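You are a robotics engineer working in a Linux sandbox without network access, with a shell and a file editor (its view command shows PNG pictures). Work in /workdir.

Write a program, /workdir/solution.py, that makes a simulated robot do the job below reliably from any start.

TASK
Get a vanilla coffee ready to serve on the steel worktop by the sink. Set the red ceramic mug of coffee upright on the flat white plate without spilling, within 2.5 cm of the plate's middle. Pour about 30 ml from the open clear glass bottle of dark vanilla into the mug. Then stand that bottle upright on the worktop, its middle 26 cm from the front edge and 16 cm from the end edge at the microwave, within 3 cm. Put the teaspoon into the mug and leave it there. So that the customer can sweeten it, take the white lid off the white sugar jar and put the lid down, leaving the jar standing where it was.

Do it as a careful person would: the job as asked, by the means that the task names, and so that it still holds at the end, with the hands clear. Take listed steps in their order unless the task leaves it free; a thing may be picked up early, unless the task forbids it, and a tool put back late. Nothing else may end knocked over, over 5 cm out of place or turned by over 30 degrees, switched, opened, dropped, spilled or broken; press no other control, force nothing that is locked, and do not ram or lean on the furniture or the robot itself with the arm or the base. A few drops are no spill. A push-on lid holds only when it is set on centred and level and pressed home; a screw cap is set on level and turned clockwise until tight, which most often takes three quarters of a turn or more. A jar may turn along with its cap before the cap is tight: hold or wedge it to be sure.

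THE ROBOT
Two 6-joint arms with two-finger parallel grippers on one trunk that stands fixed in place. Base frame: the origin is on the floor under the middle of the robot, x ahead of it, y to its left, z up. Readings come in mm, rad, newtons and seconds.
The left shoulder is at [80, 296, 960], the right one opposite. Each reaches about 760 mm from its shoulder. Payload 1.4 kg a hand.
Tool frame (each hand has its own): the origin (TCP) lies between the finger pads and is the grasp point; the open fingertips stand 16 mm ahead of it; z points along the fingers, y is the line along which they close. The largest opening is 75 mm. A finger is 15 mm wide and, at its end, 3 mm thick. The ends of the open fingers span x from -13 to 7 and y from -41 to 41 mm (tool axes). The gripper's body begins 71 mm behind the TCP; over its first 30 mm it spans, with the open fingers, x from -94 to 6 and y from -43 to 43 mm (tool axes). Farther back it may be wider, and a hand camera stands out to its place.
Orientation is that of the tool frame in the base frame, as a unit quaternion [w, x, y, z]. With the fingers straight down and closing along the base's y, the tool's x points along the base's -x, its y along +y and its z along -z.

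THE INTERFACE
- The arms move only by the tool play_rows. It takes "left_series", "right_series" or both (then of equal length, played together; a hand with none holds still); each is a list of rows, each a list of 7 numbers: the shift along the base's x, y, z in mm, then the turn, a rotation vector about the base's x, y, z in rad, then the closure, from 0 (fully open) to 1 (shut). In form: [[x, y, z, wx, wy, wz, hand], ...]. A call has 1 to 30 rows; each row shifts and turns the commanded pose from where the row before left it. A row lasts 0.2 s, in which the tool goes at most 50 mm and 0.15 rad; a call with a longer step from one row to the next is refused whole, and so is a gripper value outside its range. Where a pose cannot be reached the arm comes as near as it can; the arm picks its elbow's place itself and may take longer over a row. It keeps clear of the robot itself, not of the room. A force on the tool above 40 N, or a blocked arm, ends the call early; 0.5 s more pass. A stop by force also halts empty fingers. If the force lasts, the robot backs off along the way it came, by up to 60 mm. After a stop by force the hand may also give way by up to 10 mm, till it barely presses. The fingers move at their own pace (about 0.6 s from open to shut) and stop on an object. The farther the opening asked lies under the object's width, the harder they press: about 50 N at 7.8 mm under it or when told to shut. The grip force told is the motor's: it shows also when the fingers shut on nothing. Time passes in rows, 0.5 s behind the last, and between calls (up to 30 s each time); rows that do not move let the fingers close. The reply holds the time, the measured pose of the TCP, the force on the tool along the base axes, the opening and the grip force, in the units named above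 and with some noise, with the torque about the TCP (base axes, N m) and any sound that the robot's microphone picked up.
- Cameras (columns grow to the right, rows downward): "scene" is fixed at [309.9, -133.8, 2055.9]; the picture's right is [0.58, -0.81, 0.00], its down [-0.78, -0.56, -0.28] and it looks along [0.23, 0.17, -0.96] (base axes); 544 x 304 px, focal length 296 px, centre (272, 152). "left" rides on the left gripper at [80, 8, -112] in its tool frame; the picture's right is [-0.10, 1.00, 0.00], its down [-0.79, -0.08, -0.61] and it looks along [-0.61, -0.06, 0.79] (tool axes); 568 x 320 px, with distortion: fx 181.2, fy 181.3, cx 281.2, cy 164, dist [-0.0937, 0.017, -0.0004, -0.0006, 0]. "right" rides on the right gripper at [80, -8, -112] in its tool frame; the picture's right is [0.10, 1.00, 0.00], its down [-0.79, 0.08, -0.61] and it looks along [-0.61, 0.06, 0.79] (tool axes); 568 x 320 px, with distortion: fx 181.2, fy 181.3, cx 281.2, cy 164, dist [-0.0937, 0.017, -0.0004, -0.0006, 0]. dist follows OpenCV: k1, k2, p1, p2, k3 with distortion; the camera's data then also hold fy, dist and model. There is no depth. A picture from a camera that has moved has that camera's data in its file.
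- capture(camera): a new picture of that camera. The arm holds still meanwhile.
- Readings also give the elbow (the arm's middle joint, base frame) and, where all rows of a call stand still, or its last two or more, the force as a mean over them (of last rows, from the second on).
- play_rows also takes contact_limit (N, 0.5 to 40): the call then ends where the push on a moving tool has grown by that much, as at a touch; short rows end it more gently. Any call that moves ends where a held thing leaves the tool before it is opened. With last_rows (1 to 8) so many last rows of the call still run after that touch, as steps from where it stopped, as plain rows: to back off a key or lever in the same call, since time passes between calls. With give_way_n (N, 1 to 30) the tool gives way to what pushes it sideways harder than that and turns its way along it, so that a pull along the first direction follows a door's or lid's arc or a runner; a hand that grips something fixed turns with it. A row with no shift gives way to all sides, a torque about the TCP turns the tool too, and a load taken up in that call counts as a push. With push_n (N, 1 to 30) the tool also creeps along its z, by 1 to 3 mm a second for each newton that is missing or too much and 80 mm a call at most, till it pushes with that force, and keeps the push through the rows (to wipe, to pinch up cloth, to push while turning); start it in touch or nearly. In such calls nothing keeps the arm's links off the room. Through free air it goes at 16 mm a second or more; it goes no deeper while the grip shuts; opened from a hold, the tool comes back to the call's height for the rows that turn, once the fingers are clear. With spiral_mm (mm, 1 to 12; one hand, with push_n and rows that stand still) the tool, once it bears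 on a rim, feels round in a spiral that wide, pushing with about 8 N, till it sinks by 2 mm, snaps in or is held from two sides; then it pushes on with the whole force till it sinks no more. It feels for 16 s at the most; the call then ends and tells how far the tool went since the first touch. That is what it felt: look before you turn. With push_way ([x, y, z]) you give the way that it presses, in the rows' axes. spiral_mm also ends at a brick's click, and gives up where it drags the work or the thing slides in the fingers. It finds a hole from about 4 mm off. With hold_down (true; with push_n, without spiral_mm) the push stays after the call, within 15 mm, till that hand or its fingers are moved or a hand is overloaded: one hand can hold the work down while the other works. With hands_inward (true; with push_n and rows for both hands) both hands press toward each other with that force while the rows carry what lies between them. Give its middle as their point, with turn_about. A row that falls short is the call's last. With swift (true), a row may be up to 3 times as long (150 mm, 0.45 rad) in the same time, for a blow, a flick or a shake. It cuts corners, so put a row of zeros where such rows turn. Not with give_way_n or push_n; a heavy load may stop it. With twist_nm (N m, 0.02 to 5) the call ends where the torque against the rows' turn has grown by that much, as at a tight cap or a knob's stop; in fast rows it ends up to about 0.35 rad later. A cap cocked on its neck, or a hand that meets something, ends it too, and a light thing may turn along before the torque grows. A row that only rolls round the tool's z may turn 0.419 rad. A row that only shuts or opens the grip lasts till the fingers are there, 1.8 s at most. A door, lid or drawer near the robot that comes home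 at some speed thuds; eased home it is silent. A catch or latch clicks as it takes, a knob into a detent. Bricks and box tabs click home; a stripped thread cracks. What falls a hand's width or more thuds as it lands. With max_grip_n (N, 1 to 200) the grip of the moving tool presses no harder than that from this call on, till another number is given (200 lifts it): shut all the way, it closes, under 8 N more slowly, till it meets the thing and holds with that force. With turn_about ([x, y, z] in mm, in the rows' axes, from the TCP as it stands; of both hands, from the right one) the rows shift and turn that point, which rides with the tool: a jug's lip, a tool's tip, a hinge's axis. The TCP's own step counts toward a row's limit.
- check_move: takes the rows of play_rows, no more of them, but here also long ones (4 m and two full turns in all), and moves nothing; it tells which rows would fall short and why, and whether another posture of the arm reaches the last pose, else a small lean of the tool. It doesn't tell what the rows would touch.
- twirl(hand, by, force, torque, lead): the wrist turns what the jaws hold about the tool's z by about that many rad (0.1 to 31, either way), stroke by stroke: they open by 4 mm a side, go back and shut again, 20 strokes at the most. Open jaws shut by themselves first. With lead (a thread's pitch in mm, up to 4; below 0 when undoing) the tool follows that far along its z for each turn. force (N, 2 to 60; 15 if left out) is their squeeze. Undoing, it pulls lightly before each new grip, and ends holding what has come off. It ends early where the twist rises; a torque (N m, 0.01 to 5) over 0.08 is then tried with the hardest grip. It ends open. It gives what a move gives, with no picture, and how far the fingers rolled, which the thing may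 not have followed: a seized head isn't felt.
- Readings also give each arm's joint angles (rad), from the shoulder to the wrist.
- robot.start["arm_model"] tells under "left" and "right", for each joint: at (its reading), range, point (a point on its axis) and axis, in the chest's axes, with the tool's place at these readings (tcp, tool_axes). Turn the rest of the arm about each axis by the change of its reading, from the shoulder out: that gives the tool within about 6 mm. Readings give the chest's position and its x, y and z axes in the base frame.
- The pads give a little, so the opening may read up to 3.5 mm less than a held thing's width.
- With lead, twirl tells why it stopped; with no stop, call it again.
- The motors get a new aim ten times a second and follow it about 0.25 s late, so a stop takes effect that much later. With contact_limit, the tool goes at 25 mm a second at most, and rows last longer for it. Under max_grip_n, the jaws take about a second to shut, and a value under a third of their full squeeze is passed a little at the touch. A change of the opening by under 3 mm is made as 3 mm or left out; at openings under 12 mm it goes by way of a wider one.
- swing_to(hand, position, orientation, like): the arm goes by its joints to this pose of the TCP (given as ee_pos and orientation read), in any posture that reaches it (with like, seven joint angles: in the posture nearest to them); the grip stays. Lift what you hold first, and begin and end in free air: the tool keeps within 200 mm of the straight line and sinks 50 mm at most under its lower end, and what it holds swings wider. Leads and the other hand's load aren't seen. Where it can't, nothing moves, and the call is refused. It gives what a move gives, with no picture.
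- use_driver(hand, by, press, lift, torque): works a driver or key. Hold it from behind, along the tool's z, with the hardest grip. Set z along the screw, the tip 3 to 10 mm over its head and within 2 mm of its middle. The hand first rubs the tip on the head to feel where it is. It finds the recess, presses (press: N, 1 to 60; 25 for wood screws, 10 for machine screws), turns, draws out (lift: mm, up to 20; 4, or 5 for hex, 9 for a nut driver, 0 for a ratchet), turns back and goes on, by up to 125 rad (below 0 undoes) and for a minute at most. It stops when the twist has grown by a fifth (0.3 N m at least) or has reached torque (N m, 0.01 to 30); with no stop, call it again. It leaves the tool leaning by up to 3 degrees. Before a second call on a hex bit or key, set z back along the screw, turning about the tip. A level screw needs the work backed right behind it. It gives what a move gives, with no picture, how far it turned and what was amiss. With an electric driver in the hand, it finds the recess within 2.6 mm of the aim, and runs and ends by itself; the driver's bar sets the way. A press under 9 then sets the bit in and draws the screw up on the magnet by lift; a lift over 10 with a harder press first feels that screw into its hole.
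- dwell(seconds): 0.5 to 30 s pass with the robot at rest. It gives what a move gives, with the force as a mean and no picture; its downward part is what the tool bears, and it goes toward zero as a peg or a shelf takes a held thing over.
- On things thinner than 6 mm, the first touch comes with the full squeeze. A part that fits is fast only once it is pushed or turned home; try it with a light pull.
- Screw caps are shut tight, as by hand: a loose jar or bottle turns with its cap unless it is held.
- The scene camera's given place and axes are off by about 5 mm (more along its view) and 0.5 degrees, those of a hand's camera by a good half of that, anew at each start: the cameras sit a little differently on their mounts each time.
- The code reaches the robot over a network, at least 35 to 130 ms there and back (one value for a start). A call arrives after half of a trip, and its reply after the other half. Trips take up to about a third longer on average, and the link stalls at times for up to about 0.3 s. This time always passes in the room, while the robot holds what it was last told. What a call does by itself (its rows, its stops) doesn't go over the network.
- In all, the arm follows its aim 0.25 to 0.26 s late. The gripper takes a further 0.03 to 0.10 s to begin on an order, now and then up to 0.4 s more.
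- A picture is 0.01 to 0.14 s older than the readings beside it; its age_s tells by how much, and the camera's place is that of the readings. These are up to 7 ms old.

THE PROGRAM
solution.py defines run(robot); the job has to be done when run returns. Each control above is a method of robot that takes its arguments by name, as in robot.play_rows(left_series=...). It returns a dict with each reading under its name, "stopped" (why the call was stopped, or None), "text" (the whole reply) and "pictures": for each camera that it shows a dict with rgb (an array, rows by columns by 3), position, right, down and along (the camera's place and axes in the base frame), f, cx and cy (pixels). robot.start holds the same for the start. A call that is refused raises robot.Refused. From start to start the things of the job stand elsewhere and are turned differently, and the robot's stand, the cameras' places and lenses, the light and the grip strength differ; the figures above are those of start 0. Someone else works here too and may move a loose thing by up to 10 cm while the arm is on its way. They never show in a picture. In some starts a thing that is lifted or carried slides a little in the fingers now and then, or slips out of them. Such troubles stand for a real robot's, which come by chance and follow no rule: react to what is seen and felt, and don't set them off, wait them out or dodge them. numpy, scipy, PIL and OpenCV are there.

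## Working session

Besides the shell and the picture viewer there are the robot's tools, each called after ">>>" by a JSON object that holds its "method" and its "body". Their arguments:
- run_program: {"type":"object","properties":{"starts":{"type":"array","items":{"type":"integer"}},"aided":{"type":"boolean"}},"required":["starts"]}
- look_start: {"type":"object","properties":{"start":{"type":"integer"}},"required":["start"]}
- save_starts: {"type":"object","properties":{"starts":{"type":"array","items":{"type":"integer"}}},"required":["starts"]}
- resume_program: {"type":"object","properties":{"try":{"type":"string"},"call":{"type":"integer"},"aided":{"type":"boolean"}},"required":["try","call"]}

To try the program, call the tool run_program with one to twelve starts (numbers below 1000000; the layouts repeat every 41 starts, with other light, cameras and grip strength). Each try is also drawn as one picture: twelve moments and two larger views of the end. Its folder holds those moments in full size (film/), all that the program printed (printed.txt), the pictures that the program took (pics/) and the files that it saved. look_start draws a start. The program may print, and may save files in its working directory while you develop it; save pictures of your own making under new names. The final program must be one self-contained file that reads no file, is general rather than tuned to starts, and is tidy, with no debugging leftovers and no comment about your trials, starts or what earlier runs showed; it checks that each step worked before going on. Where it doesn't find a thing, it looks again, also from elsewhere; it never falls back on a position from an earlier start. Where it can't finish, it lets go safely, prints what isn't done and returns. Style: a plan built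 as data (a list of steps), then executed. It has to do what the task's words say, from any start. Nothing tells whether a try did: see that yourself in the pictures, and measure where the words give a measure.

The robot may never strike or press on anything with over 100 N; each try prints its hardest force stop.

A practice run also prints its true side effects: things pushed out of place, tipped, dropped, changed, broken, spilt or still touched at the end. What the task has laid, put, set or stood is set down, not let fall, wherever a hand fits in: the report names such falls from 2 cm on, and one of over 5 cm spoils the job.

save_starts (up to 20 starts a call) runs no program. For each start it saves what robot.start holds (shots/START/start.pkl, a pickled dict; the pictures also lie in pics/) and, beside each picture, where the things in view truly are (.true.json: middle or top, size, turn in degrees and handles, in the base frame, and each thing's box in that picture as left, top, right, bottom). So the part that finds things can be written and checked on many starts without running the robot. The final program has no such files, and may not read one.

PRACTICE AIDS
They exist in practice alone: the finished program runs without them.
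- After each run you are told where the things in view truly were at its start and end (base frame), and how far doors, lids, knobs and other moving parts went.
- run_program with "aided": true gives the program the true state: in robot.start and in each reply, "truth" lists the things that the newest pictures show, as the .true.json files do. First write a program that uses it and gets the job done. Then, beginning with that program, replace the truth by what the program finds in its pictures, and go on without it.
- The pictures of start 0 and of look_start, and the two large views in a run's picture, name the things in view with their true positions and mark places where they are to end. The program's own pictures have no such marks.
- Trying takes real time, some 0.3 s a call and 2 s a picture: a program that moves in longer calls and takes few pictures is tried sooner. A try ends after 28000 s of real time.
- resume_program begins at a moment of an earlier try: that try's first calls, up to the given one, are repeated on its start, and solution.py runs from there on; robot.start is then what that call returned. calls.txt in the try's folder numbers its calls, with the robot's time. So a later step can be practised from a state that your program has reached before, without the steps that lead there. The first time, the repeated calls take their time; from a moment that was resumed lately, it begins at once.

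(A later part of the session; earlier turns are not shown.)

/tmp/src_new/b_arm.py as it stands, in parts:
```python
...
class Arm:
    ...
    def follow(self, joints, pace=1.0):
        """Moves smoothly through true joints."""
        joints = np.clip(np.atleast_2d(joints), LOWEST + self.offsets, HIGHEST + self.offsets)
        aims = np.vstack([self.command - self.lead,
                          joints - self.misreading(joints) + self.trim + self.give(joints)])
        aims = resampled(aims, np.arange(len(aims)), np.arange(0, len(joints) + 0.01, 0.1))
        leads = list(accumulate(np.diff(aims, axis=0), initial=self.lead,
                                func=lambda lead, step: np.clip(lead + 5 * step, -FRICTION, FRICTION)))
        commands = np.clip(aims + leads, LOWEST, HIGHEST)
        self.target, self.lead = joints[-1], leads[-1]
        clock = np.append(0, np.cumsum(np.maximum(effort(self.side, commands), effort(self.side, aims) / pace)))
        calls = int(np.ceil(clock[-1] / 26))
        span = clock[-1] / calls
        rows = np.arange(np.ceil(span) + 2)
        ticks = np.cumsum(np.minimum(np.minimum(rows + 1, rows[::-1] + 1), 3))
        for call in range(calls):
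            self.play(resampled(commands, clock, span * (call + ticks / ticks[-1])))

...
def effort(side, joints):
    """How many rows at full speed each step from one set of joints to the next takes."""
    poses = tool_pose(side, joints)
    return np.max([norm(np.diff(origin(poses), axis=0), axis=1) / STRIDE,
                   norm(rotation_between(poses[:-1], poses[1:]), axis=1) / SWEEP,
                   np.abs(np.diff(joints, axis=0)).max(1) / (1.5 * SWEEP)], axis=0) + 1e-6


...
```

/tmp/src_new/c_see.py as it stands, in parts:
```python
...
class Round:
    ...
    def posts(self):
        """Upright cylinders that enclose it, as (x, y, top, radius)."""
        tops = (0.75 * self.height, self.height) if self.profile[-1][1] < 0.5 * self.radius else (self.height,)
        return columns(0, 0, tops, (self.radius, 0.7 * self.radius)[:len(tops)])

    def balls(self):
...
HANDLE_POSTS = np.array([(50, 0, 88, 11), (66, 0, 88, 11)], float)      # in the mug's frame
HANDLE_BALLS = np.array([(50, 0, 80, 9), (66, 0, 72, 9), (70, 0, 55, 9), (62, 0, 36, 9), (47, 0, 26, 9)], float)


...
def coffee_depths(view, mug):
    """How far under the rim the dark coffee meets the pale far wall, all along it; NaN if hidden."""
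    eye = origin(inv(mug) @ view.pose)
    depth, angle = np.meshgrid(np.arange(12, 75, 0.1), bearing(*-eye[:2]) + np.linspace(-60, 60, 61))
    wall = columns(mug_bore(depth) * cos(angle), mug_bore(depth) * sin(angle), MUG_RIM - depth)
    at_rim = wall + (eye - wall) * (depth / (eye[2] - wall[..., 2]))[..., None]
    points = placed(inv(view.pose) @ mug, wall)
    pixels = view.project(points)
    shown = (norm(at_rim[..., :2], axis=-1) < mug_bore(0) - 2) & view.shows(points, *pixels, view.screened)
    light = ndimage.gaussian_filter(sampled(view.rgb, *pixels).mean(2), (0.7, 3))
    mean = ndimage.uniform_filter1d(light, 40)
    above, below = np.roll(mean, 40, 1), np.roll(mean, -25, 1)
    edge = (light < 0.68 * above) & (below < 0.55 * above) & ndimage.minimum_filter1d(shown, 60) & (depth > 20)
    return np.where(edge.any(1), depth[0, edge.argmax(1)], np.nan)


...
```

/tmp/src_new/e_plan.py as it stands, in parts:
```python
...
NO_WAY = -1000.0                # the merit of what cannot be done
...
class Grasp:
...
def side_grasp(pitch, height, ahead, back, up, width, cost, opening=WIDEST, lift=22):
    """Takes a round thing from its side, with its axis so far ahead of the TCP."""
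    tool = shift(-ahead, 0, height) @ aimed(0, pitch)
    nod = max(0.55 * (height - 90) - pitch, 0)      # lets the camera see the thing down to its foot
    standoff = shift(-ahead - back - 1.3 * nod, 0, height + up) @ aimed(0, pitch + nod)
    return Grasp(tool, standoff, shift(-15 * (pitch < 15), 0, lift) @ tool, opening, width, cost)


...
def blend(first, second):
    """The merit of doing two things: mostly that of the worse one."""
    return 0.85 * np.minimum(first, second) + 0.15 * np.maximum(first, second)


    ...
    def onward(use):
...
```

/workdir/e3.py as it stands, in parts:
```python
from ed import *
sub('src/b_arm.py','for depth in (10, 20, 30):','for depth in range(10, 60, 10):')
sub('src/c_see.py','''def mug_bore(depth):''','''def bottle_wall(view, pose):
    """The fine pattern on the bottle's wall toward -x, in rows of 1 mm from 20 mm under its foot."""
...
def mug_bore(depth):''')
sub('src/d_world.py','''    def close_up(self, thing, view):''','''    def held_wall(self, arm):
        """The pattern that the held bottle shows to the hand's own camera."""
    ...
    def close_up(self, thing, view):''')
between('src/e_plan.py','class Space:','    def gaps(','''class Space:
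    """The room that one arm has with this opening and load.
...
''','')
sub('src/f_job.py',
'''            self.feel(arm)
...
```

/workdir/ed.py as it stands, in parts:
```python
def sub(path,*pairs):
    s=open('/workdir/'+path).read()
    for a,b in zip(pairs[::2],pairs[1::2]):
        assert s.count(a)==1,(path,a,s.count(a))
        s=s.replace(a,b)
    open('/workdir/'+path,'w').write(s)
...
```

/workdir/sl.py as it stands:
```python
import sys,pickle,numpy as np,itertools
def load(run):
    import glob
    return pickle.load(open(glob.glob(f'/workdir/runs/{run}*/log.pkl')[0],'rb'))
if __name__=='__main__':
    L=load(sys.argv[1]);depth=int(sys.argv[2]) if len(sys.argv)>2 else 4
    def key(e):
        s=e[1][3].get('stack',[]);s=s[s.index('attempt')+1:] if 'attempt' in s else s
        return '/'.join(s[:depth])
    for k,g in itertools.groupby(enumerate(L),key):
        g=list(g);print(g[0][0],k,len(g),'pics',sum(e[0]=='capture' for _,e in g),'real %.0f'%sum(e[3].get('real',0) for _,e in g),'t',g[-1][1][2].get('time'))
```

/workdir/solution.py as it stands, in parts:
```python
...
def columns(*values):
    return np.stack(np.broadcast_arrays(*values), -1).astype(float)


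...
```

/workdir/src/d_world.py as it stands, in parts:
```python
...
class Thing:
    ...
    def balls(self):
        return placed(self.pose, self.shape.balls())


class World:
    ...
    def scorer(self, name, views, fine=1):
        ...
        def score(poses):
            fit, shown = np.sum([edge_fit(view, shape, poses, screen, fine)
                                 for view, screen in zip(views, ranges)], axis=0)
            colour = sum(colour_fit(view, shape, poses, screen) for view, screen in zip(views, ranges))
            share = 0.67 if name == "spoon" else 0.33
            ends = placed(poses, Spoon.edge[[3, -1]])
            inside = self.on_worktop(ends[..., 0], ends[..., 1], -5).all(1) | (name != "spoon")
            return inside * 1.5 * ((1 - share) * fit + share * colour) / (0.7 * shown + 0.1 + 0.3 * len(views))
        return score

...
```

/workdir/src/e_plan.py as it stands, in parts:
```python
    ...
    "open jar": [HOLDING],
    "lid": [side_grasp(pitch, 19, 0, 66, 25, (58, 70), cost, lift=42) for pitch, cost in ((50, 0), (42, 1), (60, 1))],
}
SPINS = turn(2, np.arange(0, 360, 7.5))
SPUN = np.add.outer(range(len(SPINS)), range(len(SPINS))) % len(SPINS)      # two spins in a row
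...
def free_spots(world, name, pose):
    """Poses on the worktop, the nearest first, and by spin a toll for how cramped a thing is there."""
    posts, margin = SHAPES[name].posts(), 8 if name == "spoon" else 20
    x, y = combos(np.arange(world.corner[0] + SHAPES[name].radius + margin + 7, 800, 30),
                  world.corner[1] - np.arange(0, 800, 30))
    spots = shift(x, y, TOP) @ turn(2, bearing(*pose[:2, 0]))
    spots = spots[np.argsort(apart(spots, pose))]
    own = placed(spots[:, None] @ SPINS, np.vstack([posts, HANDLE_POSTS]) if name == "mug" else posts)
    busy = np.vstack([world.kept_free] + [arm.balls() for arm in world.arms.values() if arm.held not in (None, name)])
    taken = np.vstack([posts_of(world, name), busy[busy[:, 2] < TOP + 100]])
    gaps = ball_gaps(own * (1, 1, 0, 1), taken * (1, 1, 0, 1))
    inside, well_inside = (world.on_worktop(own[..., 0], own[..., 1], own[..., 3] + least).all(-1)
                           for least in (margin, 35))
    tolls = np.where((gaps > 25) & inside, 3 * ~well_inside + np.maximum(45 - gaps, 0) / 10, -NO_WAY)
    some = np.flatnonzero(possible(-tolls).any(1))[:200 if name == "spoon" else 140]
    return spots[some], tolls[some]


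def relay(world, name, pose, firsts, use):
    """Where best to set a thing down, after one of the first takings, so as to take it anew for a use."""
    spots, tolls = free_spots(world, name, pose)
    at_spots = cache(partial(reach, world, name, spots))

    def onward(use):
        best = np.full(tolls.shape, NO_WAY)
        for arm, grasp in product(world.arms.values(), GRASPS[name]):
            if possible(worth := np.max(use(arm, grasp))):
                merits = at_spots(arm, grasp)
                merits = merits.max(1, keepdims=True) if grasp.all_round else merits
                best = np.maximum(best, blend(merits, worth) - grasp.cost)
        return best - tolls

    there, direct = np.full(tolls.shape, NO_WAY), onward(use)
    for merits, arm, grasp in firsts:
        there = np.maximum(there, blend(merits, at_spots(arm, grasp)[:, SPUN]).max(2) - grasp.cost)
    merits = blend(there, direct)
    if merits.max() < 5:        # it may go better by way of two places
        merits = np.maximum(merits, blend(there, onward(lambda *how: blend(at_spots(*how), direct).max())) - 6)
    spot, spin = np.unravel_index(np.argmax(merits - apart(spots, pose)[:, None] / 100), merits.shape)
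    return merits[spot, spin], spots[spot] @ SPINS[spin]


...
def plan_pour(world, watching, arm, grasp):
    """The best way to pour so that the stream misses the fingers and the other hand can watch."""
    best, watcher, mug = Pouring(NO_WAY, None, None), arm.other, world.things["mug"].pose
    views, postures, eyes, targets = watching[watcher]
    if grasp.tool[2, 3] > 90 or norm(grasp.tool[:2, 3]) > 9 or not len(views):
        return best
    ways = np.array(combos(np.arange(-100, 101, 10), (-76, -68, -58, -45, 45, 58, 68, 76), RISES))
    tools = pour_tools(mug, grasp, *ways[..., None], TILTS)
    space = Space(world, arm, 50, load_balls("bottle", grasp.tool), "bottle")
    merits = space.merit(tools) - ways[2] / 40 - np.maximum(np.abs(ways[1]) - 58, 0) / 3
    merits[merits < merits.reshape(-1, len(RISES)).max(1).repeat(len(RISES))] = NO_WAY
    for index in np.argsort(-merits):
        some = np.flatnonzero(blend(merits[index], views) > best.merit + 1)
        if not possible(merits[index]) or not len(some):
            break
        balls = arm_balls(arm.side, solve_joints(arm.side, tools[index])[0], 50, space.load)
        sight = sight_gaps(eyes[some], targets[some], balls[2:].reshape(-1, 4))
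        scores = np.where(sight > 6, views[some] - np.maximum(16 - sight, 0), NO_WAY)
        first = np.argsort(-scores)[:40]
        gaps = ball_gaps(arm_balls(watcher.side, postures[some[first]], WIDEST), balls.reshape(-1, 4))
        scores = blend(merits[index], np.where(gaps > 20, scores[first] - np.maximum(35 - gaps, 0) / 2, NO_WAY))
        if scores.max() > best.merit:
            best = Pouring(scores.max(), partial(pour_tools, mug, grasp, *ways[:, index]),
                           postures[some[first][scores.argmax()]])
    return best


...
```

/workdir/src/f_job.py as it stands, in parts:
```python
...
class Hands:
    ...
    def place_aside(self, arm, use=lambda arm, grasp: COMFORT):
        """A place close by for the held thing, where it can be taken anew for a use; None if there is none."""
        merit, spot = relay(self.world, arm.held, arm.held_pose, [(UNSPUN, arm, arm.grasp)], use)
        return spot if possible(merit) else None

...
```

```bash
cd /workdir && cp -r src src_ctx9_begin && python - <<'E'
from ed import *
sub('src/b_arm.py',
'''        clock = np.append(0, np.cumsum(np.maximum(effort(self.side, commands), effort(self.side, aims) / pace)))
''','''        efforts = np.maximum(effort(self.side, commands), effort(self.side, aims) / pace)
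        clock = np.append(0, np.cumsum(efforts))
''')
sub('src/c_see.py',
'''        tops = (0.75 * self.height, self.height) if self.profile[-1][1] < 0.5 * self.radius else (self.height,)
        return columns(0, 0, tops, (self.radius, 0.7 * self.radius)[:len(tops)])
''','''        if self.profile[-1][1] < 0.5 * self.radius:     # it has a neck
            return columns(0, 0, (0.75 * self.height, self.height), (self.radius, 0.7 * self.radius))
        return columns(0, 0, [self.height], self.radius)
''',
'''HANDLE_BALLS = np.array([(50, 0, 80, 9), (66, 0, 72, 9), (70, 0, 55, 9), (62, 0, 36, 9), (47, 0, 26, 9)], float)
''','''HANDLE_BALLS = columns((50, 66, 70, 62, 47), 0, (80, 72, 55, 36, 26), 9)
''',
'''    edge = (light < 0.68 * above) & (below < 0.55 * above) & ndimage.minimum_filter1d(shown, 60) & (depth > 20)
''','''    edge = (light < 0.68 * above) & (below < 0.55 * above) & (depth > 20)
    edge &= ndimage.minimum_filter1d(shown, 60)
''')
sub('src/d_world.py',
'''            return inside * 1.5 * ((1 - share) * fit + share * colour) / (0.7 * shown + 0.1 + 0.3 * len(views))
''','''            expected = 0.7 * shown + 0.1 + 0.3 * len(views)
            return inside * 1.5 * ((1 - share) * fit + share * colour) / expected
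''')
sub('src/e_plan.py',
'''    "lid": [side_grasp(pitch, 19, 0, 66, 25, (58, 70), cost, lift=42) for pitch, cost in ((50, 0), (42, 1), (60, 1))],
''','''    "lid": [side_grasp(pitch, 19, 0, 66, 25, (58, 70), cost, lift=42)
            for pitch, cost in ((50, 0), (42, 1), (60, 1))],
''',
'''    busy = np.vstack([world.kept_free] + [arm.balls() for arm in world.arms.values() if arm.held not in (None, name)])
''','''    busy = np.vstack([world.kept_free] +
                     [arm.balls() for arm in world.arms.values() if arm.held not in (None, name)])
''',
'''        merits = np.maximum(merits, blend(there, onward(lambda *how: blend(at_spots(*how), direct).max())) - 6)
''','''        roundabout = onward(lambda *how: blend(at_spots(*how), direct).max())
        merits = np.maximum(merits, blend(there, roundabout) - 6)
''',
'''        scores = blend(merits[index], np.where(gaps > 20, scores[first] - np.maximum(35 - gaps, 0) / 2, NO_WAY))
''','''        scores = np.where(gaps > 20, scores[first] - np.maximum(35 - gaps, 0) / 2, NO_WAY)
        scores = blend(merits[index], scores)
''')
sub('src/f_job.py',
'''        """A place close by for the held thing, where it can be taken anew for a use; None if there is none."""
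''','''        """A place close by where the held thing can be taken anew for a use; None if there is none."""
''')
E
bash build.sh; awk 'length>110{print FILENAME": "FNR": "length}' src/[a-y]*.py; python -m pyflakes solution.py 2>&1 | head; python off.py 1 3 30
```

```text
python3.13: No module named pyflakes
 3 mugR35:20 botL17:14 spoR90:12 jarR18:6 jarL50:6 | 116 974 11s
30 mugR35:23 botR-6:7 botR22:14 botL30:19 spoR70:16 jarL18:6 jarR50:6 | 143 1182 29s
```

>>> {"method": "run_program", "body": {"starts": [410,411,412,413,415,416,419,420,422,427,440,431]}}

```text
start 410: the program ran to its end; ended at 354 s after 214 calls; force stops 0; side effects: none; picture: runs/024_start410/film.png
truly, at the start (base frame, mm): mug middle [494.0, -123.0, 957.0], turned 90.0 degrees; side plate middle [637.0, 115.0, 920.0], turned -99.0 degrees; vanilla bottle middle [742.0, 365.0, 987.0], turned -108.0 degrees; left back counter worktop top [662.0, 123.0, 910.0], turned -90.0 degrees; teaspoon middle [444.0, 26.0, 917.0], turned 35.0 degrees; sugar jar middle [445.0, 156.0, 978.0], turned -84.0 degrees; white sugar lid middle [445.0, 156.0, 1044.0], turned -84.0 degrees; brown vanilla cap middle [500.0, 430.0, 918.0], turned 90.0 degrees; back counter cupboard door middle [401.0, 178.0, 515.0], turned to 0.0 degrees (shut 0.0, open 94.0)
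truly, at the end (base frame, mm): mug middle [641.0, 122.0, 964.0], turned 106.0 degrees; side plate middle [637.0, 115.0, 920.0], turned -99.0 degrees; vanilla bottle middle [612.0, 335.0, 987.0], turned -113.0 degrees; left back counter worktop top [662.0, 123.0, 910.0], turned -90.0 degrees; teaspoon middle [659.0, 102.0, 983.0], turned -177.0 degrees; sugar jar middle [442.0, 156.0, 978.0], turned -85.0 degrees; white sugar lid middle [440.0, 284.0, 925.0], turned -18.0 degrees; brown vanilla cap middle [500.0, 430.0, 918.0], turned 90.0 degrees
truly, parts that move: back counter cupboard door turns from 0 (shut) to 94 (open) degrees: 0 at the start, 0 to 0 on the way, 0 at the end; microwave power dial turns from 0 (shut) to 180 (open) degrees: 180 at the start, 180 to 180 on the way, 180 at the end; washing-up liquid pump slides from 0 (shut) to 14 (open) mm: -0 at the start, -0 to -0 on the way, -0 at the end; microwave timer dial turns from 0 (shut) to 300 (open) degrees: 0 at the start, 0 to 0 on the way, 0 at the end
All is done.
calls 215 real 1085 cpu 55

start 411: the program ran to its end; ended at 369 s after 226 calls; force stops 0; side effects: none; picture: runs/024_start411/film.png
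truly, at the start (base frame, mm): mug middle [536.0, -268.0, 957.0], turned 90.0 degrees; side plate middle [530.0, -42.0, 920.0], turned 90.0 degrees; vanilla bottle middle [669.0, 230.0, 987.0], turned 53.0 degrees; left back counter worktop top [612.0, -27.0, 910.0], turned -90.0 degrees; teaspoon middle [346.0, -144.0, 917.0], turned -101.0 degrees; sugar jar middle [463.0, 185.0, 978.0], turned 46.0 degrees; brown vanilla cap middle [450.0, 280.0, 918.0], turned 90.0 degrees; white sugar lid middle [463.0, 185.0, 1044.0], turned 46.0 degrees; microwave power dial middle [480.0, 497.0, 1045.0], turned to 180.0 degrees (shut 0.0, open 180.0); microwave timer dial middle [480.0, 497.0, 948.0], turned to 0.0 degrees (shut 0.0, open 300.0)
truly, at the end (base frame, mm): mug middle [531.0, -35.0, 964.0], turned 115.0 degrees; side plate middle [530.0, -42.0, 920.0], turned 90.0 degrees; vanilla bottle middle [548.0, 189.0, 987.0], turned 60.0 degrees; left back counter worktop top [612.0, -27.0, 910.0], turned -90.0 degrees; teaspoon middle [554.0, -40.0, 986.0], turned -151.0 degrees; sugar jar middle [467.0, 186.0, 978.0], turned 49.0 degrees; white sugar lid middle [354.0, 252.0, 925.0], turned 168.0 degrees; microwave power dial middle [480.0, 497.0, 1045.0], turned to 180.0 degrees (shut 0.0, open 180.0); brown vanilla cap middle [450.0, 280.0, 918.0], turned 90.0 degrees; microwave timer dial middle [480.0, 497.0, 948.0], turned to 0.0 degrees (shut 0.0, open 300.0)
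truly, parts that move: microwave power dial turns from 0 (shut) to 180 (open) degrees: 180 at the start, 180 to 180 on the way, 180 at the end; microwave timer dial turns from 0 (shut) to 300 (open) degrees: 0 at the start, 0 to 0 on the way, 0 at the end; washing-up liquid pump slides from 0 (shut) to 14 (open) mm: -0 at the start, -0 to -0 on the way, -0 at the end
All is done.
calls 227 real 1147 cpu 65

start 412: the program ran to its end; ended at 401 s after 234 calls; force stops 0; side effects: none; picture: runs/024_start412/film.png
truly, at the start (base frame, mm): mug middle [615.0, -272.0, 957.0], turned 90.0 degrees; side plate middle [530.0, -80.0, 920.0], turned 90.0 degrees; vanilla bottle middle [587.0, 216.0, 987.0], turned 29.0 degrees; left back counter worktop top [612.0, 73.0, 910.0], turned -90.0 degrees; teaspoon middle [421.0, -264.0, 918.0], turned 76.0 degrees; sugar jar middle [499.0, 147.0, 978.0], turned 94.0 degrees; brown vanilla cap middle [450.0, 380.0, 918.0], turned 90.0 degrees; white sugar lid middle [499.0, 147.0, 1044.0], turned 94.0 degrees; microwave power dial middle [480.0, 596.0, 1045.0], turned to 180.0 degrees (shut 0.0, open 180.0); microwave timer dial middle [480.0, 596.0, 948.0], turned to 0.0 degrees (shut 0.0, open 300.0)
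truly, at the end (base frame, mm): mug middle [525.0, -73.0, 964.0], turned 113.0 degrees; side plate middle [530.0, -80.0, 920.0], turned 90.0 degrees; vanilla bottle middle [559.0, 284.0, 987.0], turned 98.0 degrees; left back counter worktop top [612.0, 73.0, 910.0], turned -90.0 degrees; teaspoon middle [553.0, -74.0, 989.0], turned -147.0 degrees; sugar jar middle [500.0, 147.0, 978.0], turned 94.0 degrees; white sugar lid middle [389.0, 204.0, 925.0], turned -146.0 degrees; brown vanilla cap middle [450.0, 380.0, 918.0], turned 90.0 degrees; microwave power dial middle [480.0, 596.0, 1045.0], turned to 180.0 degrees (shut 0.0, open 180.0); microwave timer dial middle [480.0, 596.0, 948.0], turned to 0.0 degrees (shut 0.0, open 300.0)
truly, parts that move: microwave power dial turns from 0 (shut) to 180 (open) degrees: 180 at the start, 180 to 180 on the way, 180 at the end; microwave timer dial turns from 0 (shut) to 300 (open) degrees: 0 at the start, 0 to 0 on the way, 0 at the end; tap spout turns from 0 (shut) to 60 (open) degrees: 0 at the start, 0 to 0 on the way, 0 at the end; washing-up liquid pump slides from 0 (shut) to 14 (open) mm: -0 at the start, -0 to -0 on the way, -0 at the end
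Trouble (put the teaspoon into the mug): something has been moved
All is done.
calls 235 real 1366 cpu 69

start 413: the program ran to its end; ended at 375 s after 209 calls; force stops 0; side effects: none; picture: runs/024_start413/film.png
truly, at the start (base frame, mm): mug middle [562.0, -299.0, 957.0], turned 90.0 degrees; side plate middle [657.0, -40.0, 920.0], turned 90.0 degrees; vanilla bottle middle [778.0, 281.0, 987.0], turned -95.0 degrees; left back counter worktop top [662.0, 23.0, 910.0], turned -90.0 degrees; teaspoon middle [393.0, -164.0, 917.0], turned -53.0 degrees; sugar jar middle [597.0, 152.0, 978.0], turned -42.0 degrees; brown vanilla cap middle [500.0, 330.0, 918.0], turned 90.0 degrees; white sugar lid middle [597.0, 152.0, 1044.0], turned -42.0 degrees; microwave timer dial middle [530.0, 547.0, 948.0], turned to 0.0 degrees (shut 0.0, open 300.0); microwave power dial middle [530.0, 547.0, 1045.0], turned to 180.0 degrees (shut 0.0, open 180.0); back counter cupboard door middle [401.0, 78.0, 515.0], turned to 0.0 degrees (shut 0.0, open 94.0)
truly, at the end (base frame, mm): mug middle [650.0, -30.0, 964.0], turned 67.0 degrees; side plate middle [657.0, -40.0, 920.0], turned 90.0 degrees; vanilla bottle middle [610.0, 244.0, 987.0], turned -111.0 degrees; left back counter worktop top [662.0, 23.0, 910.0], turned -90.0 degrees; teaspoon middle [661.0, -31.0, 988.0], turned -150.0 degrees; sugar jar middle [596.0, 155.0, 978.0], turned -40.0 degrees; white sugar lid middle [427.0, 220.0, 925.0], turned 87.0 degrees; brown vanilla cap middle [500.0, 330.0, 918.0], turned 90.0 degrees; microwave power dial middle [530.0, 547.0, 1045.0], turned to 180.0 degrees (shut 0.0, open 180.0); microwave timer dial middle [530.0, 547.0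, 948.0], turned to 0.0 degrees (shut 0.0, open 300.0)
truly, parts that move: microwave timer dial turns from 0 (shut) to 300 (open) degrees: 0 at the start, 0 to 0 on the way, 0 at the end; microwave power dial turns from 0 (shut) to 180 (open) degrees: 180 at the start, 180 to 180 on the way, 180 at the end; back counter cupboard door turns from 0 (shut) to 94 (open) degrees: 0 at the start, 0 to 0 on the way, 0 at the end; washing-up liquid pump slides from 0 (shut) to 14 (open) mm: -0 at the start, -0 to -0 on the way, -0 at the end; tap spout turns from 0 (shut) to 60 (open) degrees: 0 at the start, 0 to 0 on the way, 0 at the end; microwave door turns from 0 (shut) to 100 (open) degrees: 0 at the start, 0 to 0 on the way, 0 at the end
All is done.
calls 210 real 1211 cpu 53

start 415: the program ran to its end; ended at 475 s after 271 calls; force stops 0; side effects: none; picture: runs/024_start415/film.png
truly, at the start (base frame, mm): mug middle [519.0, -273.0, 957.0], turned 90.0 degrees; side plate middle [630.0, -32.0, 920.0], turned -100.0 degrees; vanilla bottle middle [603.0, 126.0, 987.0], turned 13.0 degrees; left back counter worktop top [662.0, 23.0, 910.0], turned -90.0 degrees; teaspoon middle [426.0, -104.0, 917.0], turned -136.0 degrees; sugar jar middle [498.0, 173.0, 978.0], turned -175.0 degrees; brown vanilla cap middle [500.0, 330.0, 918.0], turned 90.0 degrees; white sugar lid middle [498.0, 173.0, 1044.0], turned -175.0 degrees; microwave timer dial middle [530.0, 547.0, 948.0], turned to 0.0 degrees (shut 0.0, open 300.0); back counter cupboard door middle [401.0, 78.0, 515.0], turned to 0.0 degrees (shut 0.0, open 94.0)
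truly, at the end (base frame, mm): mug middle [640.0, -27.0, 964.0], turned 44.0 degrees; side plate middle [630.0, -32.0, 920.0], turned -100.0 degrees; vanilla bottle middle [605.0, 220.0, 987.0], turned -40.0 degrees; left back counter worktop top [662.0, 23.0, 910.0], turned -90.0 degrees; teaspoon middle [633.0, -27.0, 982.0], turned -156.0 degrees; sugar jar middle [503.0, 174.0, 978.0], turned 179.0 degrees; white sugar lid middle [425.0, 267.0, 925.0], turned -55.0 degrees; brown vanilla cap middle [500.0, 330.0, 918.0], turned 90.0 degrees; microwave power dial middle [530.0, 547.0, 1045.0], turned to 180.0 degrees (shut 0.0, open 180.0); microwave timer dial middle [530.0, 547.0, 948.0], turned to 0.0 degrees (shut 0.0, open 300.0)
truly, parts that move: microwave timer dial turns from 0 (shut) to 300 (open) degrees: 0 at the start, 0 to 0 on the way, 0 at the end; back counter cupboard door turns from 0 (shut) to 94 (open) degrees: 0 at the start, 0 to 0 on the way, 0 at the end; microwave power dial turns from 0 (shut) to 180 (open) degrees: 180 at the start, 180 to 180 on the way, 180 at the end; washing-up liquid pump slides from 0 (shut) to 14 (open) mm: -0 at the start, -0 to -0 on the way, -0 at the end
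Trouble (put the teaspoon into the mug): something has been moved
All is done.
calls 272 real 1555 cpu 78

start 416: the program ran to its end; ended at 1856 s after 1147 calls; force stops 0; side effects: vanilla bottle tipped; spilled 7 ml or g; something was spilt; picture: runs/024_start416/film.png
truly, at the start (base frame, mm): mug middle [679.0, -395.0, 957.0], turned 90.0 degrees; side plate middle [580.0, -212.0, 920.0], turned 90.0 degrees; vanilla bottle middle [749.0, 91.0, 987.0], turned 138.0 degrees; left back counter worktop top [662.0, -178.0, 910.0], turned -90.0 degrees; teaspoon middle [402.0, -156.0, 917.0], turned 146.0 degrees; sugar jar middle [435.0, 44.0, 978.0], turned -62.0 degrees; brown vanilla cap middle [500.0, 130.0, 918.0], turned 90.0 degrees; white sugar lid middle [435.0, 44.0, 1044.0], turned -62.0 degrees; microwave door middle [558.0, 576.0, 992.0], turned to 0.0 degrees (shut 0.0, open 100.0); back counter cupboard door middle [401.0, -122.0, 515.0], turned to 0.0 degrees (shut 0.0, open 94.0)
truly, at the end (base frame, mm): mug middle [579.0, -204.0, 964.0], turned 119.0 degrees; side plate middle [580.0, -212.0, 920.0], turned 90.0 degrees; vanilla bottle middle [621.0, -9.0, 934.0], turned -40.0 degrees; left back counter worktop top [662.0, -178.0, 910.0], turned -90.0 degrees; teaspoon middle [418.0, -111.0, 917.0], turned -164.0 degrees; sugar jar middle [436.0, 41.0, 978.0], turned -64.0 degrees; white sugar lid middle [434.0, -342.0, 925.0], turned 146.0 degrees; microwave power dial middle [530.0, 346.0, 1045.0], turned to 180.0 degrees (shut 0.0, open 180.0); microwave timer dial middle [530.0, 346.0, 948.0], turned to 0.0 degrees (shut 0.0, open 300.0); brown vanilla cap middle [500.0, 130.0, 918.0], turned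 90.0 degrees; microwave door middle [558.0, 576.0, 992.0], turned to 0.0 degrees (shut 0.0, open 100.0)
truly, parts that move: microwave door turns from 0 (shut) to 100 (open) degrees: 0 at the start, 0 to 0 on the way, 0 at the end; back counter cupboard door turns from 0 (shut) to 94 (open) degrees: 0 at the start, 0 to 0 on the way, 0 at the end; microwave power dial turns from 0 (shut) to 180 (open) degrees: 180 at the start, 180 to 180 on the way, 180 at the end; microwave timer dial turns from 0 (shut) to 300 (open) degrees: 0 at the start, 0 to 0 on the way, 0 at the end; washing-up liquid pump slides from 0 (shut) to 14 (open) mm: -0 at the start, -0 to -0 on the way, -0 at the end
Trouble (stand the bottle in its place): something has been moved
Trouble (stand the bottle in its place): something has been moved
Trouble (stand the bottle in its place): the fingers have missed the bottle
Trouble (stand the bottle in its place): something has been moved
Trouble (stand the bottle in its place): something has been moved
Trouble (stand the bottle in its place): something has been moved
Trouble (stand the bottle in its place): something has been moved
Trouble (stand the bottle in its place): something has been moved
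Trouble (put the teaspoon into the mug): no hand can take the spoon
Trouble (put the teaspoon into the mug): no hand can take the spoon
Trouble (put the teaspoon into the mug): no hand can take the spoon
Trouble (put the teaspoon into the mug): no hand can take the spoon
Trouble (put the teaspoon into the mug): no hand can take the spoon
Trouble (put the teaspoon into the mug): no hand can take the spoon
Trouble (put the teaspoon into the mug): no hand can take the spoon
Trouble (put the teaspoon into the mug): no hand can take the spoon
Trouble (put the teaspoon into the mug): no hand can take the spoon
Not done: pour 30 ml of vanilla into the mug; stand the bottle in its place; put the teaspoon into the mug
calls 1148 real 6281 cpu 362

start 419: the program ran to its end; ended at 562 s after 292 calls; force stops 0; side effects: none; picture: runs/024_start419/film.png
truly, at the start (base frame, mm): mug middle [523.0, -282.0, 957.0], turned 90.0 degrees; side plate middle [611.0, -90.0, 920.0], turned 90.0 degrees; vanilla bottle middle [818.0, 141.0, 987.0], turned 18.0 degrees; left back counter worktop top [612.0, -27.0, 910.0], turned -90.0 degrees; teaspoon middle [367.0, -164.0, 917.0], turned 19.0 degrees; sugar jar middle [565.0, 76.0, 978.0], turned -159.0 degrees; brown vanilla cap middle [450.0, 280.0, 918.0], turned 90.0 degrees; microwave power dial middle [480.0, 497.0, 1045.0], turned to 180.0 degrees (shut 0.0, open 180.0); microwave timer dial middle [480.0, 497.0, 948.0], turned to 0.0 degrees (shut 0.0, open 300.0); white sugar lid middle [565.0, 76.0, 1044.0], turned -159.0 degrees
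truly, at the end (base frame, mm): mug middle [607.0, -85.0, 964.0], turned 128.0 degrees; side plate middle [611.0, -90.0, 920.0], turned 90.0 degrees; vanilla bottle middle [575.0, 188.0, 987.0], turned 25.0 degrees; left back counter worktop top [612.0, -27.0, 910.0], turned -90.0 degrees; teaspoon middle [627.0, -90.0, 983.0], turned -151.0 degrees; sugar jar middle [562.0, 74.0, 978.0], turned -159.0 degrees; white sugar lid middle [408.0, 201.0, 925.0], turned -33.0 degrees; microwave power dial middle [480.0, 497.0, 1045.0], turned to 180.0 degrees (shut 0.0, open 180.0); brown vanilla cap middle [450.0, 280.0, 918.0], turned 90.0 degrees; microwave timer dial middle [480.0, 497.0, 948.0], turned to 0.0 degrees (shut 0.0, open 300.0)
truly, parts that move: microwave power dial turns from 0 (shut) to 180 (open) degrees: 180 at the start, 180 to 180 on the way, 180 at the end; microwave timer dial turns from 0 (shut) to 300 (open) degrees: 0 at the start, 0 to 0 on the way, 0 at the end; washing-up liquid pump slides from 0 (shut) to 14 (open) mm: -0 at the start, -0 to -0 on the way, -0 at the end
Trouble (pour 30 ml of vanilla into the mug): the fingers have missed the bottle
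All is done.
calls 293 real 1582 cpu 115

start 420: the program ran to its end; ended at 584 s after 335 calls; force stops 0; side effects: none; picture: runs/024_start420/film.png
truly, at the start (base frame, mm): mug middle [646.0, -323.0, 957.0], turned 90.0 degrees; side plate middle [619.0, -140.0, 920.0], turned 90.0 degrees; vanilla bottle middle [794.0, 73.0, 987.0], turned -176.0 degrees; left back counter worktop top [662.0, -77.0, 910.0], turned -90.0 degrees; teaspoon middle [463.0, -331.0, 917.0], turned -74.0 degrees; sugar jar middle [444.0, 3.0, 978.0], turned 0.0 degrees; brown vanilla cap middle [500.0, 230.0, 918.0], turned 90.0 degrees; microwave timer dial middle [530.0, 446.0, 948.0], turned to 0.0 degrees (shut 0.0, open 300.0); white sugar lid middle [444.0, 3.0, 1044.0], turned 0.0 degrees; back counter cupboard door middle [401.0, -22.0, 515.0], turned to 0.0 degrees (shut 0.0, open 94.0)
truly, at the end (base frame, mm): mug middle [613.0, -129.0, 964.0], turned 121.0 degrees; side plate middle [619.0, -140.0, 920.0], turned 90.0 degrees; vanilla bottle middle [609.0, 146.0, 987.0], turned -157.0 degrees; left back counter worktop top [662.0, -77.0, 910.0], turned -90.0 degrees; teaspoon middle [634.0, -140.0, 982.0], turned -163.0 degrees; sugar jar middle [443.0, 1.0, 978.0], turned -2.0 degrees; microwave power dial middle [530.0, 446.0, 1045.0], turned to 180.0 degrees (shut 0.0, open 180.0); brown vanilla cap middle [500.0, 230.0, 918.0], turned 90.0 degrees; microwave timer dial middle [530.0, 446.0, 948.0], turned to 0.0 degrees (shut 0.0, open 300.0); white sugar lid middle [482.0, 118.0, 925.0], turned 57.0 degrees
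truly, parts that move: microwave timer dial turns from 0 (shut) to 300 (open) degrees: 0 at the start, 0 to 0 on the way, 0 at the end; back counter cupboard door turns from 0 (shut) to 94 (open) degrees: 0 at the start, 0 to 0 on the way, 0 at the end; microwave power dial turns from 0 (shut) to 180 (open) degrees: 180 at the start, 180 to 180 on the way, 180 at the end; washing-up liquid pump slides from 0 (shut) to 14 (open) mm: -0 at the start, -0 to -0 on the way, -0 at the end
Trouble (put the teaspoon into the mug): something has been moved
Trouble (put the teaspoon into the mug): the right arm was stopped: stopped in row 14 (right hand): the held thing left the tool; the commanded pose is now the measured one
All is done.
calls 336 real 1739 cpu 107

start 422: the program ran to its end; ended at 152 s after 141 calls; force stops 0; side effects: teaspoon is still touched; picture: runs/024_start422/film.png
truly, at the start (base frame, mm): mug middle [666.0, -299.0, 957.0], turned 90.0 degrees; side plate middle [580.0, -89.0, 920.0], turned 90.0 degrees; vanilla bottle middle [601.0, 145.0, 987.0], turned -30.0 degrees; left back counter worktop top [662.0, 23.0, 910.0], turned -90.0 degrees; teaspoon middle [441.0, -272.0, 917.0], turned -134.0 degrees; sugar jar middle [505.0, 203.0, 978.0], turned -70.0 degrees; brown vanilla cap middle [500.0, 330.0, 918.0], turned 90.0 degrees; white sugar lid middle [505.0, 203.0, 1044.0], turned -70.0 degrees; microwave timer dial middle [530.0, 547.0, 948.0], turned to 0.0 degrees (shut 0.0, open 300.0); microwave power dial middle [530.0, 547.0, 1045.0], turned to 180.0 degrees (shut 0.0, open 180.0); back counter cupboard door middle [401.0, 78.0, 515.0], turned to 0.0 degrees (shut 0.0, open 94.0)
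truly, at the end (base frame, mm): mug middle [666.0, -299.0, 957.0], turned 90.0 degrees; side plate middle [580.0, -89.0, 920.0], turned 90.0 degrees; vanilla bottle middle [601.0, 145.0, 987.0], turned -30.0 degrees; left back counter worktop top [662.0, 23.0, 910.0], turned -90.0 degrees; teaspoon middle [486.0, -262.0, 917.0], turned -140.0 degrees; sugar jar middle [505.0, 203.0, 978.0], turned -70.0 degrees; white sugar lid middle [505.0, 203.0, 1044.0], turned -70.0 degrees; brown vanilla cap middle [500.0, 330.0, 918.0], turned 90.0 degrees; egg middle [779.0, -32.0, 938.0], turned 142.0 degrees; microwave power dial middle [530.0, 547.0, 1045.0], turned to 180.0 degrees (shut 0.0, open 180.0); cereal bowl middle [800.0, -29.0, 944.0], turned 90.0 degrees; egg middle [820.0, -27.0, 938.0], turned -38.0 degrees; microwave timer dial middle [530.0, 547.0, 948.0], turned to 0.0 degrees (shut 0.0, open 300.0)
truly, parts that move: microwave timer dial turns from 0 (shut) to 300 (open) degrees: 0 at the start, 0 to 0 on the way, 0 at the end; microwave power dial turns from 0 (shut) to 180 (open) degrees: 180 at the start, 180 to 180 on the way, 180 at the end; back counter cupboard door turns from 0 (shut) to 94 (open) degrees: 0 at the start, 0 to 0 on the way, 0 at the end
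ook at the outcome): the right hand is held back
Trouble (take the lid off the sugar jar): the right hand is held back
Trouble (look at the outcome): the right hand is held back
Trouble (take the lid off the sugar jar): the right hand is held back
Trouble (look at the outcome): the right hand is held back
Trouble (take the lid off the sugar jar): the right hand is held back
Trouble (look at the outcome): the right hand is held back
Trouble (take the lid off the sugar jar): the right hand is held back
Trouble (look at the outcome): the right hand is held back
Trouble (take the lid off the sugar jar): the right hand is held back
Trouble (look at the outcome): the right hand is held back
Trouble (take the lid off the sugar jar): the right hand is held back
Trouble (look at the outcome): the right hand is held back
Trouble (take the lid off the sugar jar): the right hand is held back
Trouble (look at the outcome): the right hand is held back
Trouble (take the lid off the sugar jar): the right hand is held back
Trouble (look at the outcome): the right hand is held back
Trouble (take the lid off the sugar jar): the right hand is held back
Trouble (look at the outcome): the right hand is held back
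Trouble (put the lid down): the right hand is held back
Trouble (look at the outcome): the right hand is held back
Trouble (put the lid down): the right hand is held back
Trouble (look at the outcome): the right hand is held back
Trouble (put the lid down): the right hand is held back
Trouble (look at the outcome): the right hand is held back
Trouble (put the lid down): the right hand is held back
Trouble (look at the outcome): the right hand is held back
Trouble (put the lid down): the right hand is held back
Trouble (look at the outcome): the right hand is held back
Trouble (put the lid down): the right hand is held back
Trouble (look at the outcome): the right hand is held back
Trouble (put the lid down): the right hand is held back
Trouble (look at the outcome): the right hand is held back
Trouble (put the lid down): the right hand is held back
Trouble (look at the outcome): the right hand is held back
Trouble (put the lid down): the right hand is held back
Trouble (look at the outcome): the right hand is held back
Trouble (let go): the right hand is held back
Not done: set the mug on the plate; pour 30 ml of vanilla into the mug; stand the bottle in its place; put the teaspoon into the mug; take the lid off the sugar jar; put the lid down
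calls 142 real 371 cpu 39

start 427: the program ran to its end; ended at 406 s after 234 calls; force stops 0; side effects: none; picture: runs/024_start427/film.png
truly, at the start (base frame, mm): mug middle [691.0, -415.0, 957.0], turned 90.0 degrees; side plate middle [597.0, -229.0, 920.0], turned -172.0 degrees; vanilla bottle middle [657.0, 64.0, 987.0], turned -114.0 degrees; left back counter worktop top [662.0, -77.0, 910.0], turned -90.0 degrees; teaspoon middle [435.0, -330.0, 917.0], turned 107.0 degrees; sugar jar middle [403.0, -115.0, 978.0], turned -159.0 degrees; brown vanilla cap middle [500.0, 230.0, 918.0], turned 90.0 degrees; white sugar lid middle [403.0, -115.0, 1044.0], turned -159.0 degrees; microwave timer dial middle [530.0, 446.0, 948.0], turned to 0.0 degrees (shut 0.0, open 300.0); back counter cupboard door middle [401.0, -22.0, 515.0], turned to 0.0 degrees (shut 0.0, open 94.0)
truly, at the end (base frame, mm): mug middle [602.0, -219.0, 964.0], turned 118.0 degrees; side plate middle [597.0, -229.0, 920.0], turned -172.0 degrees; vanilla bottle middle [613.0, 135.0, 987.0], turned -123.0 degrees; left back counter worktop top [662.0, -77.0, 910.0], turned -90.0 degrees; teaspoon middle [627.0, -231.0, 985.0], turned 178.0 degrees; sugar jar middle [403.0, -118.0, 978.0], turned -158.0 degrees; microwave power dial middle [530.0, 446.0, 1045.0], turned to 180.0 degrees (shut 0.0, open 180.0); brown vanilla cap middle [500.0, 230.0, 918.0], turned 90.0 degrees; microwave timer dial middle [530.0, 446.0, 948.0], turned to 0.0 degrees (shut 0.0, open 300.0); white sugar lid middle [460.0, 62.0, 925.0], turned 165.0 degrees
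truly, parts that move: microwave timer dial turns from 0 (shut) to 300 (open) degrees: 0 at the start, 0 to 0 on the way, 0 at the end; back counter cupboard door turns from 0 (shut) to 94 (open) degrees: 0 at the start, 0 to 0 on the way, 0 at the end; microwave power dial turns from 0 (shut) to 180 (open) degrees: 180 at the start, 180 to 180 on the way, 180 at the end; washing-up liquid pump slides from 0 (shut) to 14 (open) mm: -0 at the start, -0 to -0 on the way, -0 at the end; tap spout turns from 0 (shut) to 60 (open) degrees: 0 at the start, 0 to 0 on the way, 0 at the end; microwave door turns from 0 (shut) to 100 (open) degrees: 0 at the start, 0 to 0 on the way, 0 at the end
All is done.
calls 235 real 1279 cpu 55

start 440: the program ran to its end; ended at 419 s after 233 calls; force stops 0; side effects: none; picture: runs/024_start440/film.png
truly, at the start (base frame, mm): mug middle [659.0, -382.0, 957.0], turned 90.0 degrees; side plate middle [560.0, -154.0, 920.0], turned 104.0 degrees; vanilla bottle middle [757.0, 4.0, 987.0], turned 175.0 degrees; left back counter worktop top [662.0, -77.0, 910.0], turned -90.0 degrees; teaspoon middle [377.0, -171.0, 917.0], turned -83.0 degrees; sugar jar middle [567.0, 60.0, 978.0], turned -103.0 degrees; brown vanilla cap middle [500.0, 230.0, 918.0], turned 90.0 degrees; microwave timer dial middle [530.0, 446.0, 948.0], turned to 0.0 degrees (shut 0.0, open 300.0); microwave power dial middle [530.0, 446.0, 1045.0], turned to 180.0 degrees (shut 0.0, open 180.0); white sugar lid middle [567.0, 60.0, 1044.0], turned -103.0 degrees; back counter cupboard door middle [401.0, -22.0, 515.0], turned to 0.0 degrees (shut 0.0, open 94.0)
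truly, at the end (base frame, mm): mug middle [561.0, -141.0, 964.0], turned 116.0 degrees; side plate middle [560.0, -154.0, 920.0], turned 104.0 degrees; vanilla bottle middle [610.0, 133.0, 987.0], turned 128.0 degrees; left back counter worktop top [662.0, -77.0, 910.0], turned -90.0 degrees; teaspoon middle [588.0, -155.0, 985.0], turned -159.0 degrees; sugar jar middle [569.0, 57.0, 978.0], turned -102.0 degrees; white sugar lid middle [451.0, -306.0, 925.0], turned 99.0 degrees; microwave power dial middle [530.0, 446.0, 1045.0], turned to 180.0 degrees (shut 0.0, open 180.0); brown vanilla cap middle [500.0, 230.0, 918.0], turned 90.0 degrees; microwave timer dial middle [530.0, 446.0, 948.0], turned to 0.0 degrees (shut 0.0, open 300.0)
truly, parts that move: microwave timer dial turns from 0 (shut) to 300 (open) degrees: 0 at the start, 0 to 0 on the way, 0 at the end; microwave power dial turns from 0 (shut) to 180 (open) degrees: 180 at the start, 180 to 180 on the way, 180 at the end; back counter cupboard door turns from 0 (shut) to 94 (open) degrees: 0 at the start, 0 to 0 on the way, 0 at the end; washing-up liquid pump slides from 0 (shut) to 14 (open) mm: -0 at the start, -0 to -0 on the way, -0 at the end; tap spout turns from 0 (shut) to 60 (open) degrees: 0 at the start, 0 to 0 on the way, 0 at the end; microwave door turns from 0 (shut) to 100 (open) degrees: 0 at the start, 0 to 0 on the way, 0 at the end
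All is done.
calls 234 real 1219 cpu 82

start 431: the program ran to its end; ended at 309 s after 191 calls; force stops 0; side effects: none; picture: runs/024_start431/film.png
truly, at the start (base frame, mm): mug middle [653.0, -315.0, 957.0], turned 90.0 degrees; side plate middle [580.0, -124.0, 920.0], turned 90.0 degrees; vanilla bottle middle [709.0, 135.0, 987.0], turned 72.0 degrees; left back counter worktop top [662.0, 23.0, 910.0], turned -90.0 degrees; teaspoon middle [423.0, -257.0, 917.0], turned -108.0 degrees; sugar jar middle [425.0, -76.0, 978.0], turned 171.0 degrees; brown vanilla cap middle [500.0, 330.0, 918.0], turned 90.0 degrees; white sugar lid middle [425.0, -76.0, 1044.0], turned 171.0 degrees; microwave timer dial middle [530.0, 547.0, 948.0], turned to 0.0 degrees (shut 0.0, open 300.0); back counter cupboard door middle [401.0, 78.0, 515.0], turned to 0.0 degrees (shut 0.0, open 94.0)
truly, at the end (base frame, mm): mug middle [582.0, -112.0, 964.0], turned 118.0 degrees; side plate middle [580.0, -124.0, 920.0], turned 90.0 degrees; vanilla bottle middle [609.0, 237.0, 987.0], turned 79.0 degrees; left back counter worktop top [662.0, 23.0, 910.0], turned -90.0 degrees; teaspoon middle [606.0, -119.0, 985.0], turned -166.0 degrees; sugar jar middle [419.0, -77.0, 978.0], turned 173.0 degrees; white sugar lid middle [398.0, -259.0, 925.0], turned 101.0 degrees; brown vanilla cap middle [500.0, 330.0, 918.0], turned 90.0 degrees; microwave power dial middle [530.0, 547.0, 1045.0], turned to 180.0 degrees (shut 0.0, open 180.0); microwave timer dial middle [530.0, 547.0, 948.0], turned to 0.0 degrees (shut 0.0, open 300.0)
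truly, parts that move: microwave timer dial turns from 0 (shut) to 300 (open) degrees: 0 at the start, 0 to 0 on the way, 0 at the end; back counter cupboard door turns from 0 (shut) to 94 (open) degrees: 0 at the start, 0 to 0 on the way, 0 at the end; microwave power dial turns from 0 (shut) to 180 (open) degrees: 180 at the start, 180 to 180 on the way, 180 at the end; washing-up liquid pump slides from 0 (shut) to 14 (open) mm: -0 at the start, -0 to -0 on the way, -0 at the end; tap spout turns from 0 (shut) to 60 (open) degrees: 0 at the start, 0 to 0 on the way, 0 at the end
All is done.
calls 192 real 944 cpu 47
```

```bash
cd /workdir && cat ev.py tr.py pv.py | head -70; head -5 runs/024_start422/printed.txt; python ev.py 024_start422 | sed -n 14,45p
```

```text
"""index of captures / events: python ev.py RUN [substr]"""
from sl import load
import sys,itertools
L=load(sys.argv[1]);sub=sys.argv[2] if len(sys.argv)>2 else ''
def key(e):
    s=e[1][3].get('stack',[]);s=s[s.index('attempt')+1:] if 'attempt' in s else s
    return '/'.join(x[:8] for x in s if x not in('follow','slide','play','call','take','holding','stand','proceed','look','settle','shift_to'))
for k,g in itertools.groupby(enumerate(L),key):
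    g=list(g)
    if sub in k: print(g[0][0],k,' '.join((str(i)+e[1]['camera'][0]) if e[0]=='capture' else '.' for i,e in g))
"""trace of calls: python tr.py RUN a b"""
from dv import *
from sl import load
def trace(L,a,b):
    for i,(n,kw,o,t) in list(enumerate(L))[a:b]:
        s=t.get('stack',[]);s=s[s.index('attempt')+2:-1] if 'attempt' in s else s
        s='/'.join(x[:7] for x in s if x not in('follow','glide','slide','stand','holding','call','play'))
        if n=='capture': print(i,s,kw['camera']);continue
        if 'side' not in t: continue
        sd=t['side'];A=Arm.__new__(Arm);A.side=sd;A.readings=o;A.offsets=t['offsets']
        T=tool_pose(sd,t['target']);P=A.pose;C=tool_pose(sd,t['aim']+A.misreading(t['aim']))
        print(i,s,sd[0],len(kw[sd+'_series']),'P',origin(P).round(),'miss',(origin(P)-origin(T)).round(),rotation_between(T,P).round(),'cmd-P',(origin(C)-origin(P)).round(),'op %.1f'%A.opening,'F',np.round(o[sd+'_contact_force']),'pull',t['pull'],'STOP' if o['stopped'] else '')
if __name__=='__main__': trace(load(sys.argv[1]),int(sys.argv[2]),int(sys.argv[3]))
"""pictures of a run with the world's overlay: python pv.py RUN cols scale idx..."""
from dv import *
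import glob
def rl2(run): return rlog(glob.glob(f'/workdir/runs/{run}*/log.pkl')[0].split('/')[-2])
def state(L,i):
    """world and view as they were at call i (a capture)"""
    rd=dict(L[0][2]);arms=both_arms(None,rd);f=Feed();w=World(f,arms)
    for n,kw,o,t in L[1:i+1]:
        if n!='capture': rd.update(o)
    n,kw,o,t=L[i]
    for k,c in w.cameras.items(): c.correct(t['errors'][k])
    for s,a in arms.items():
        d=t['arms'][s];a.held=d['held'];a.grasp=None if d['grasp'] is None else Grasp(d['grasp'],None,None,0,(0,99),0)
    w.corner=t['corner']
    for k,(p,s) in t['things'].items(): w.put(k,p,s)
    f.o=o
    return w,(w.take(kw['camera']) if n=='capture' else None)
def overlay(L,i,scale=1,plain=False):
    w,v=state(L,i);items=[(t.shape,t.pose) for t in w.things.values()]+[(SHAPES[a.held],a.held_pose) for a in w.arms.values() if a.held]
    return np.ascontiguousarray(draw(v,[] if plain else items,scale=scale))
if __name__=='__main__':
    L=rl2(sys.argv[1]);ix=[int(x) for x in sys.argv[4:]]
    cv2.imwrite('v/a.png',mont([overlay(L,abs(i),float(sys.argv[3]),i<0) for i in ix],int(sys.argv[2]),ix))
Trouble (set the mug on the plate): the right hand is held back
Trouble (look at the outcome): the right hand is held back
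Trouble (find the things): the right hand is held back
Trouble (find the things): the right hand is held back
Trouble (find the things): the right hand is held back
34 set_mug/clear_ha/park/travel .
35 review/park/travel .
36 set_mug/clear_ha/park/travel .
37 review/park/travel .
38 set_mug/clear_ha/park/travel .
39 review/park/travel .
40 set_mug/clear_ha/park/travel .
41 review/park/travel .
42 pour/clear_ha/park/travel .
43 review/park/travel .
44 pour/clear_ha/park/travel .
45 review/park/travel .
46 pour/clear_ha/park/travel .
47 review/park/travel .
48 pour/clear_ha/park/travel .
49 review/park/travel .
50 pour/clear_ha/park/travel .
51 review/park/travel .
52 pour/clear_ha/park/travel .
53 review/park/travel .
54 pour/clear_ha/park/travel .
55 review/park/travel .
56 pour/clear_ha/park/travel .
57 review/park/travel .
58 pour/clear_ha/park/travel .
59 review/park/travel .
60 stand_bo/clear_ha/park/travel .
61 review/park/travel .
62 stand_bo/clear_ha/park/travel .
63 review/park/travel .
64 stand_bo/clear_ha/park/travel .
65 review/park/travel .
```

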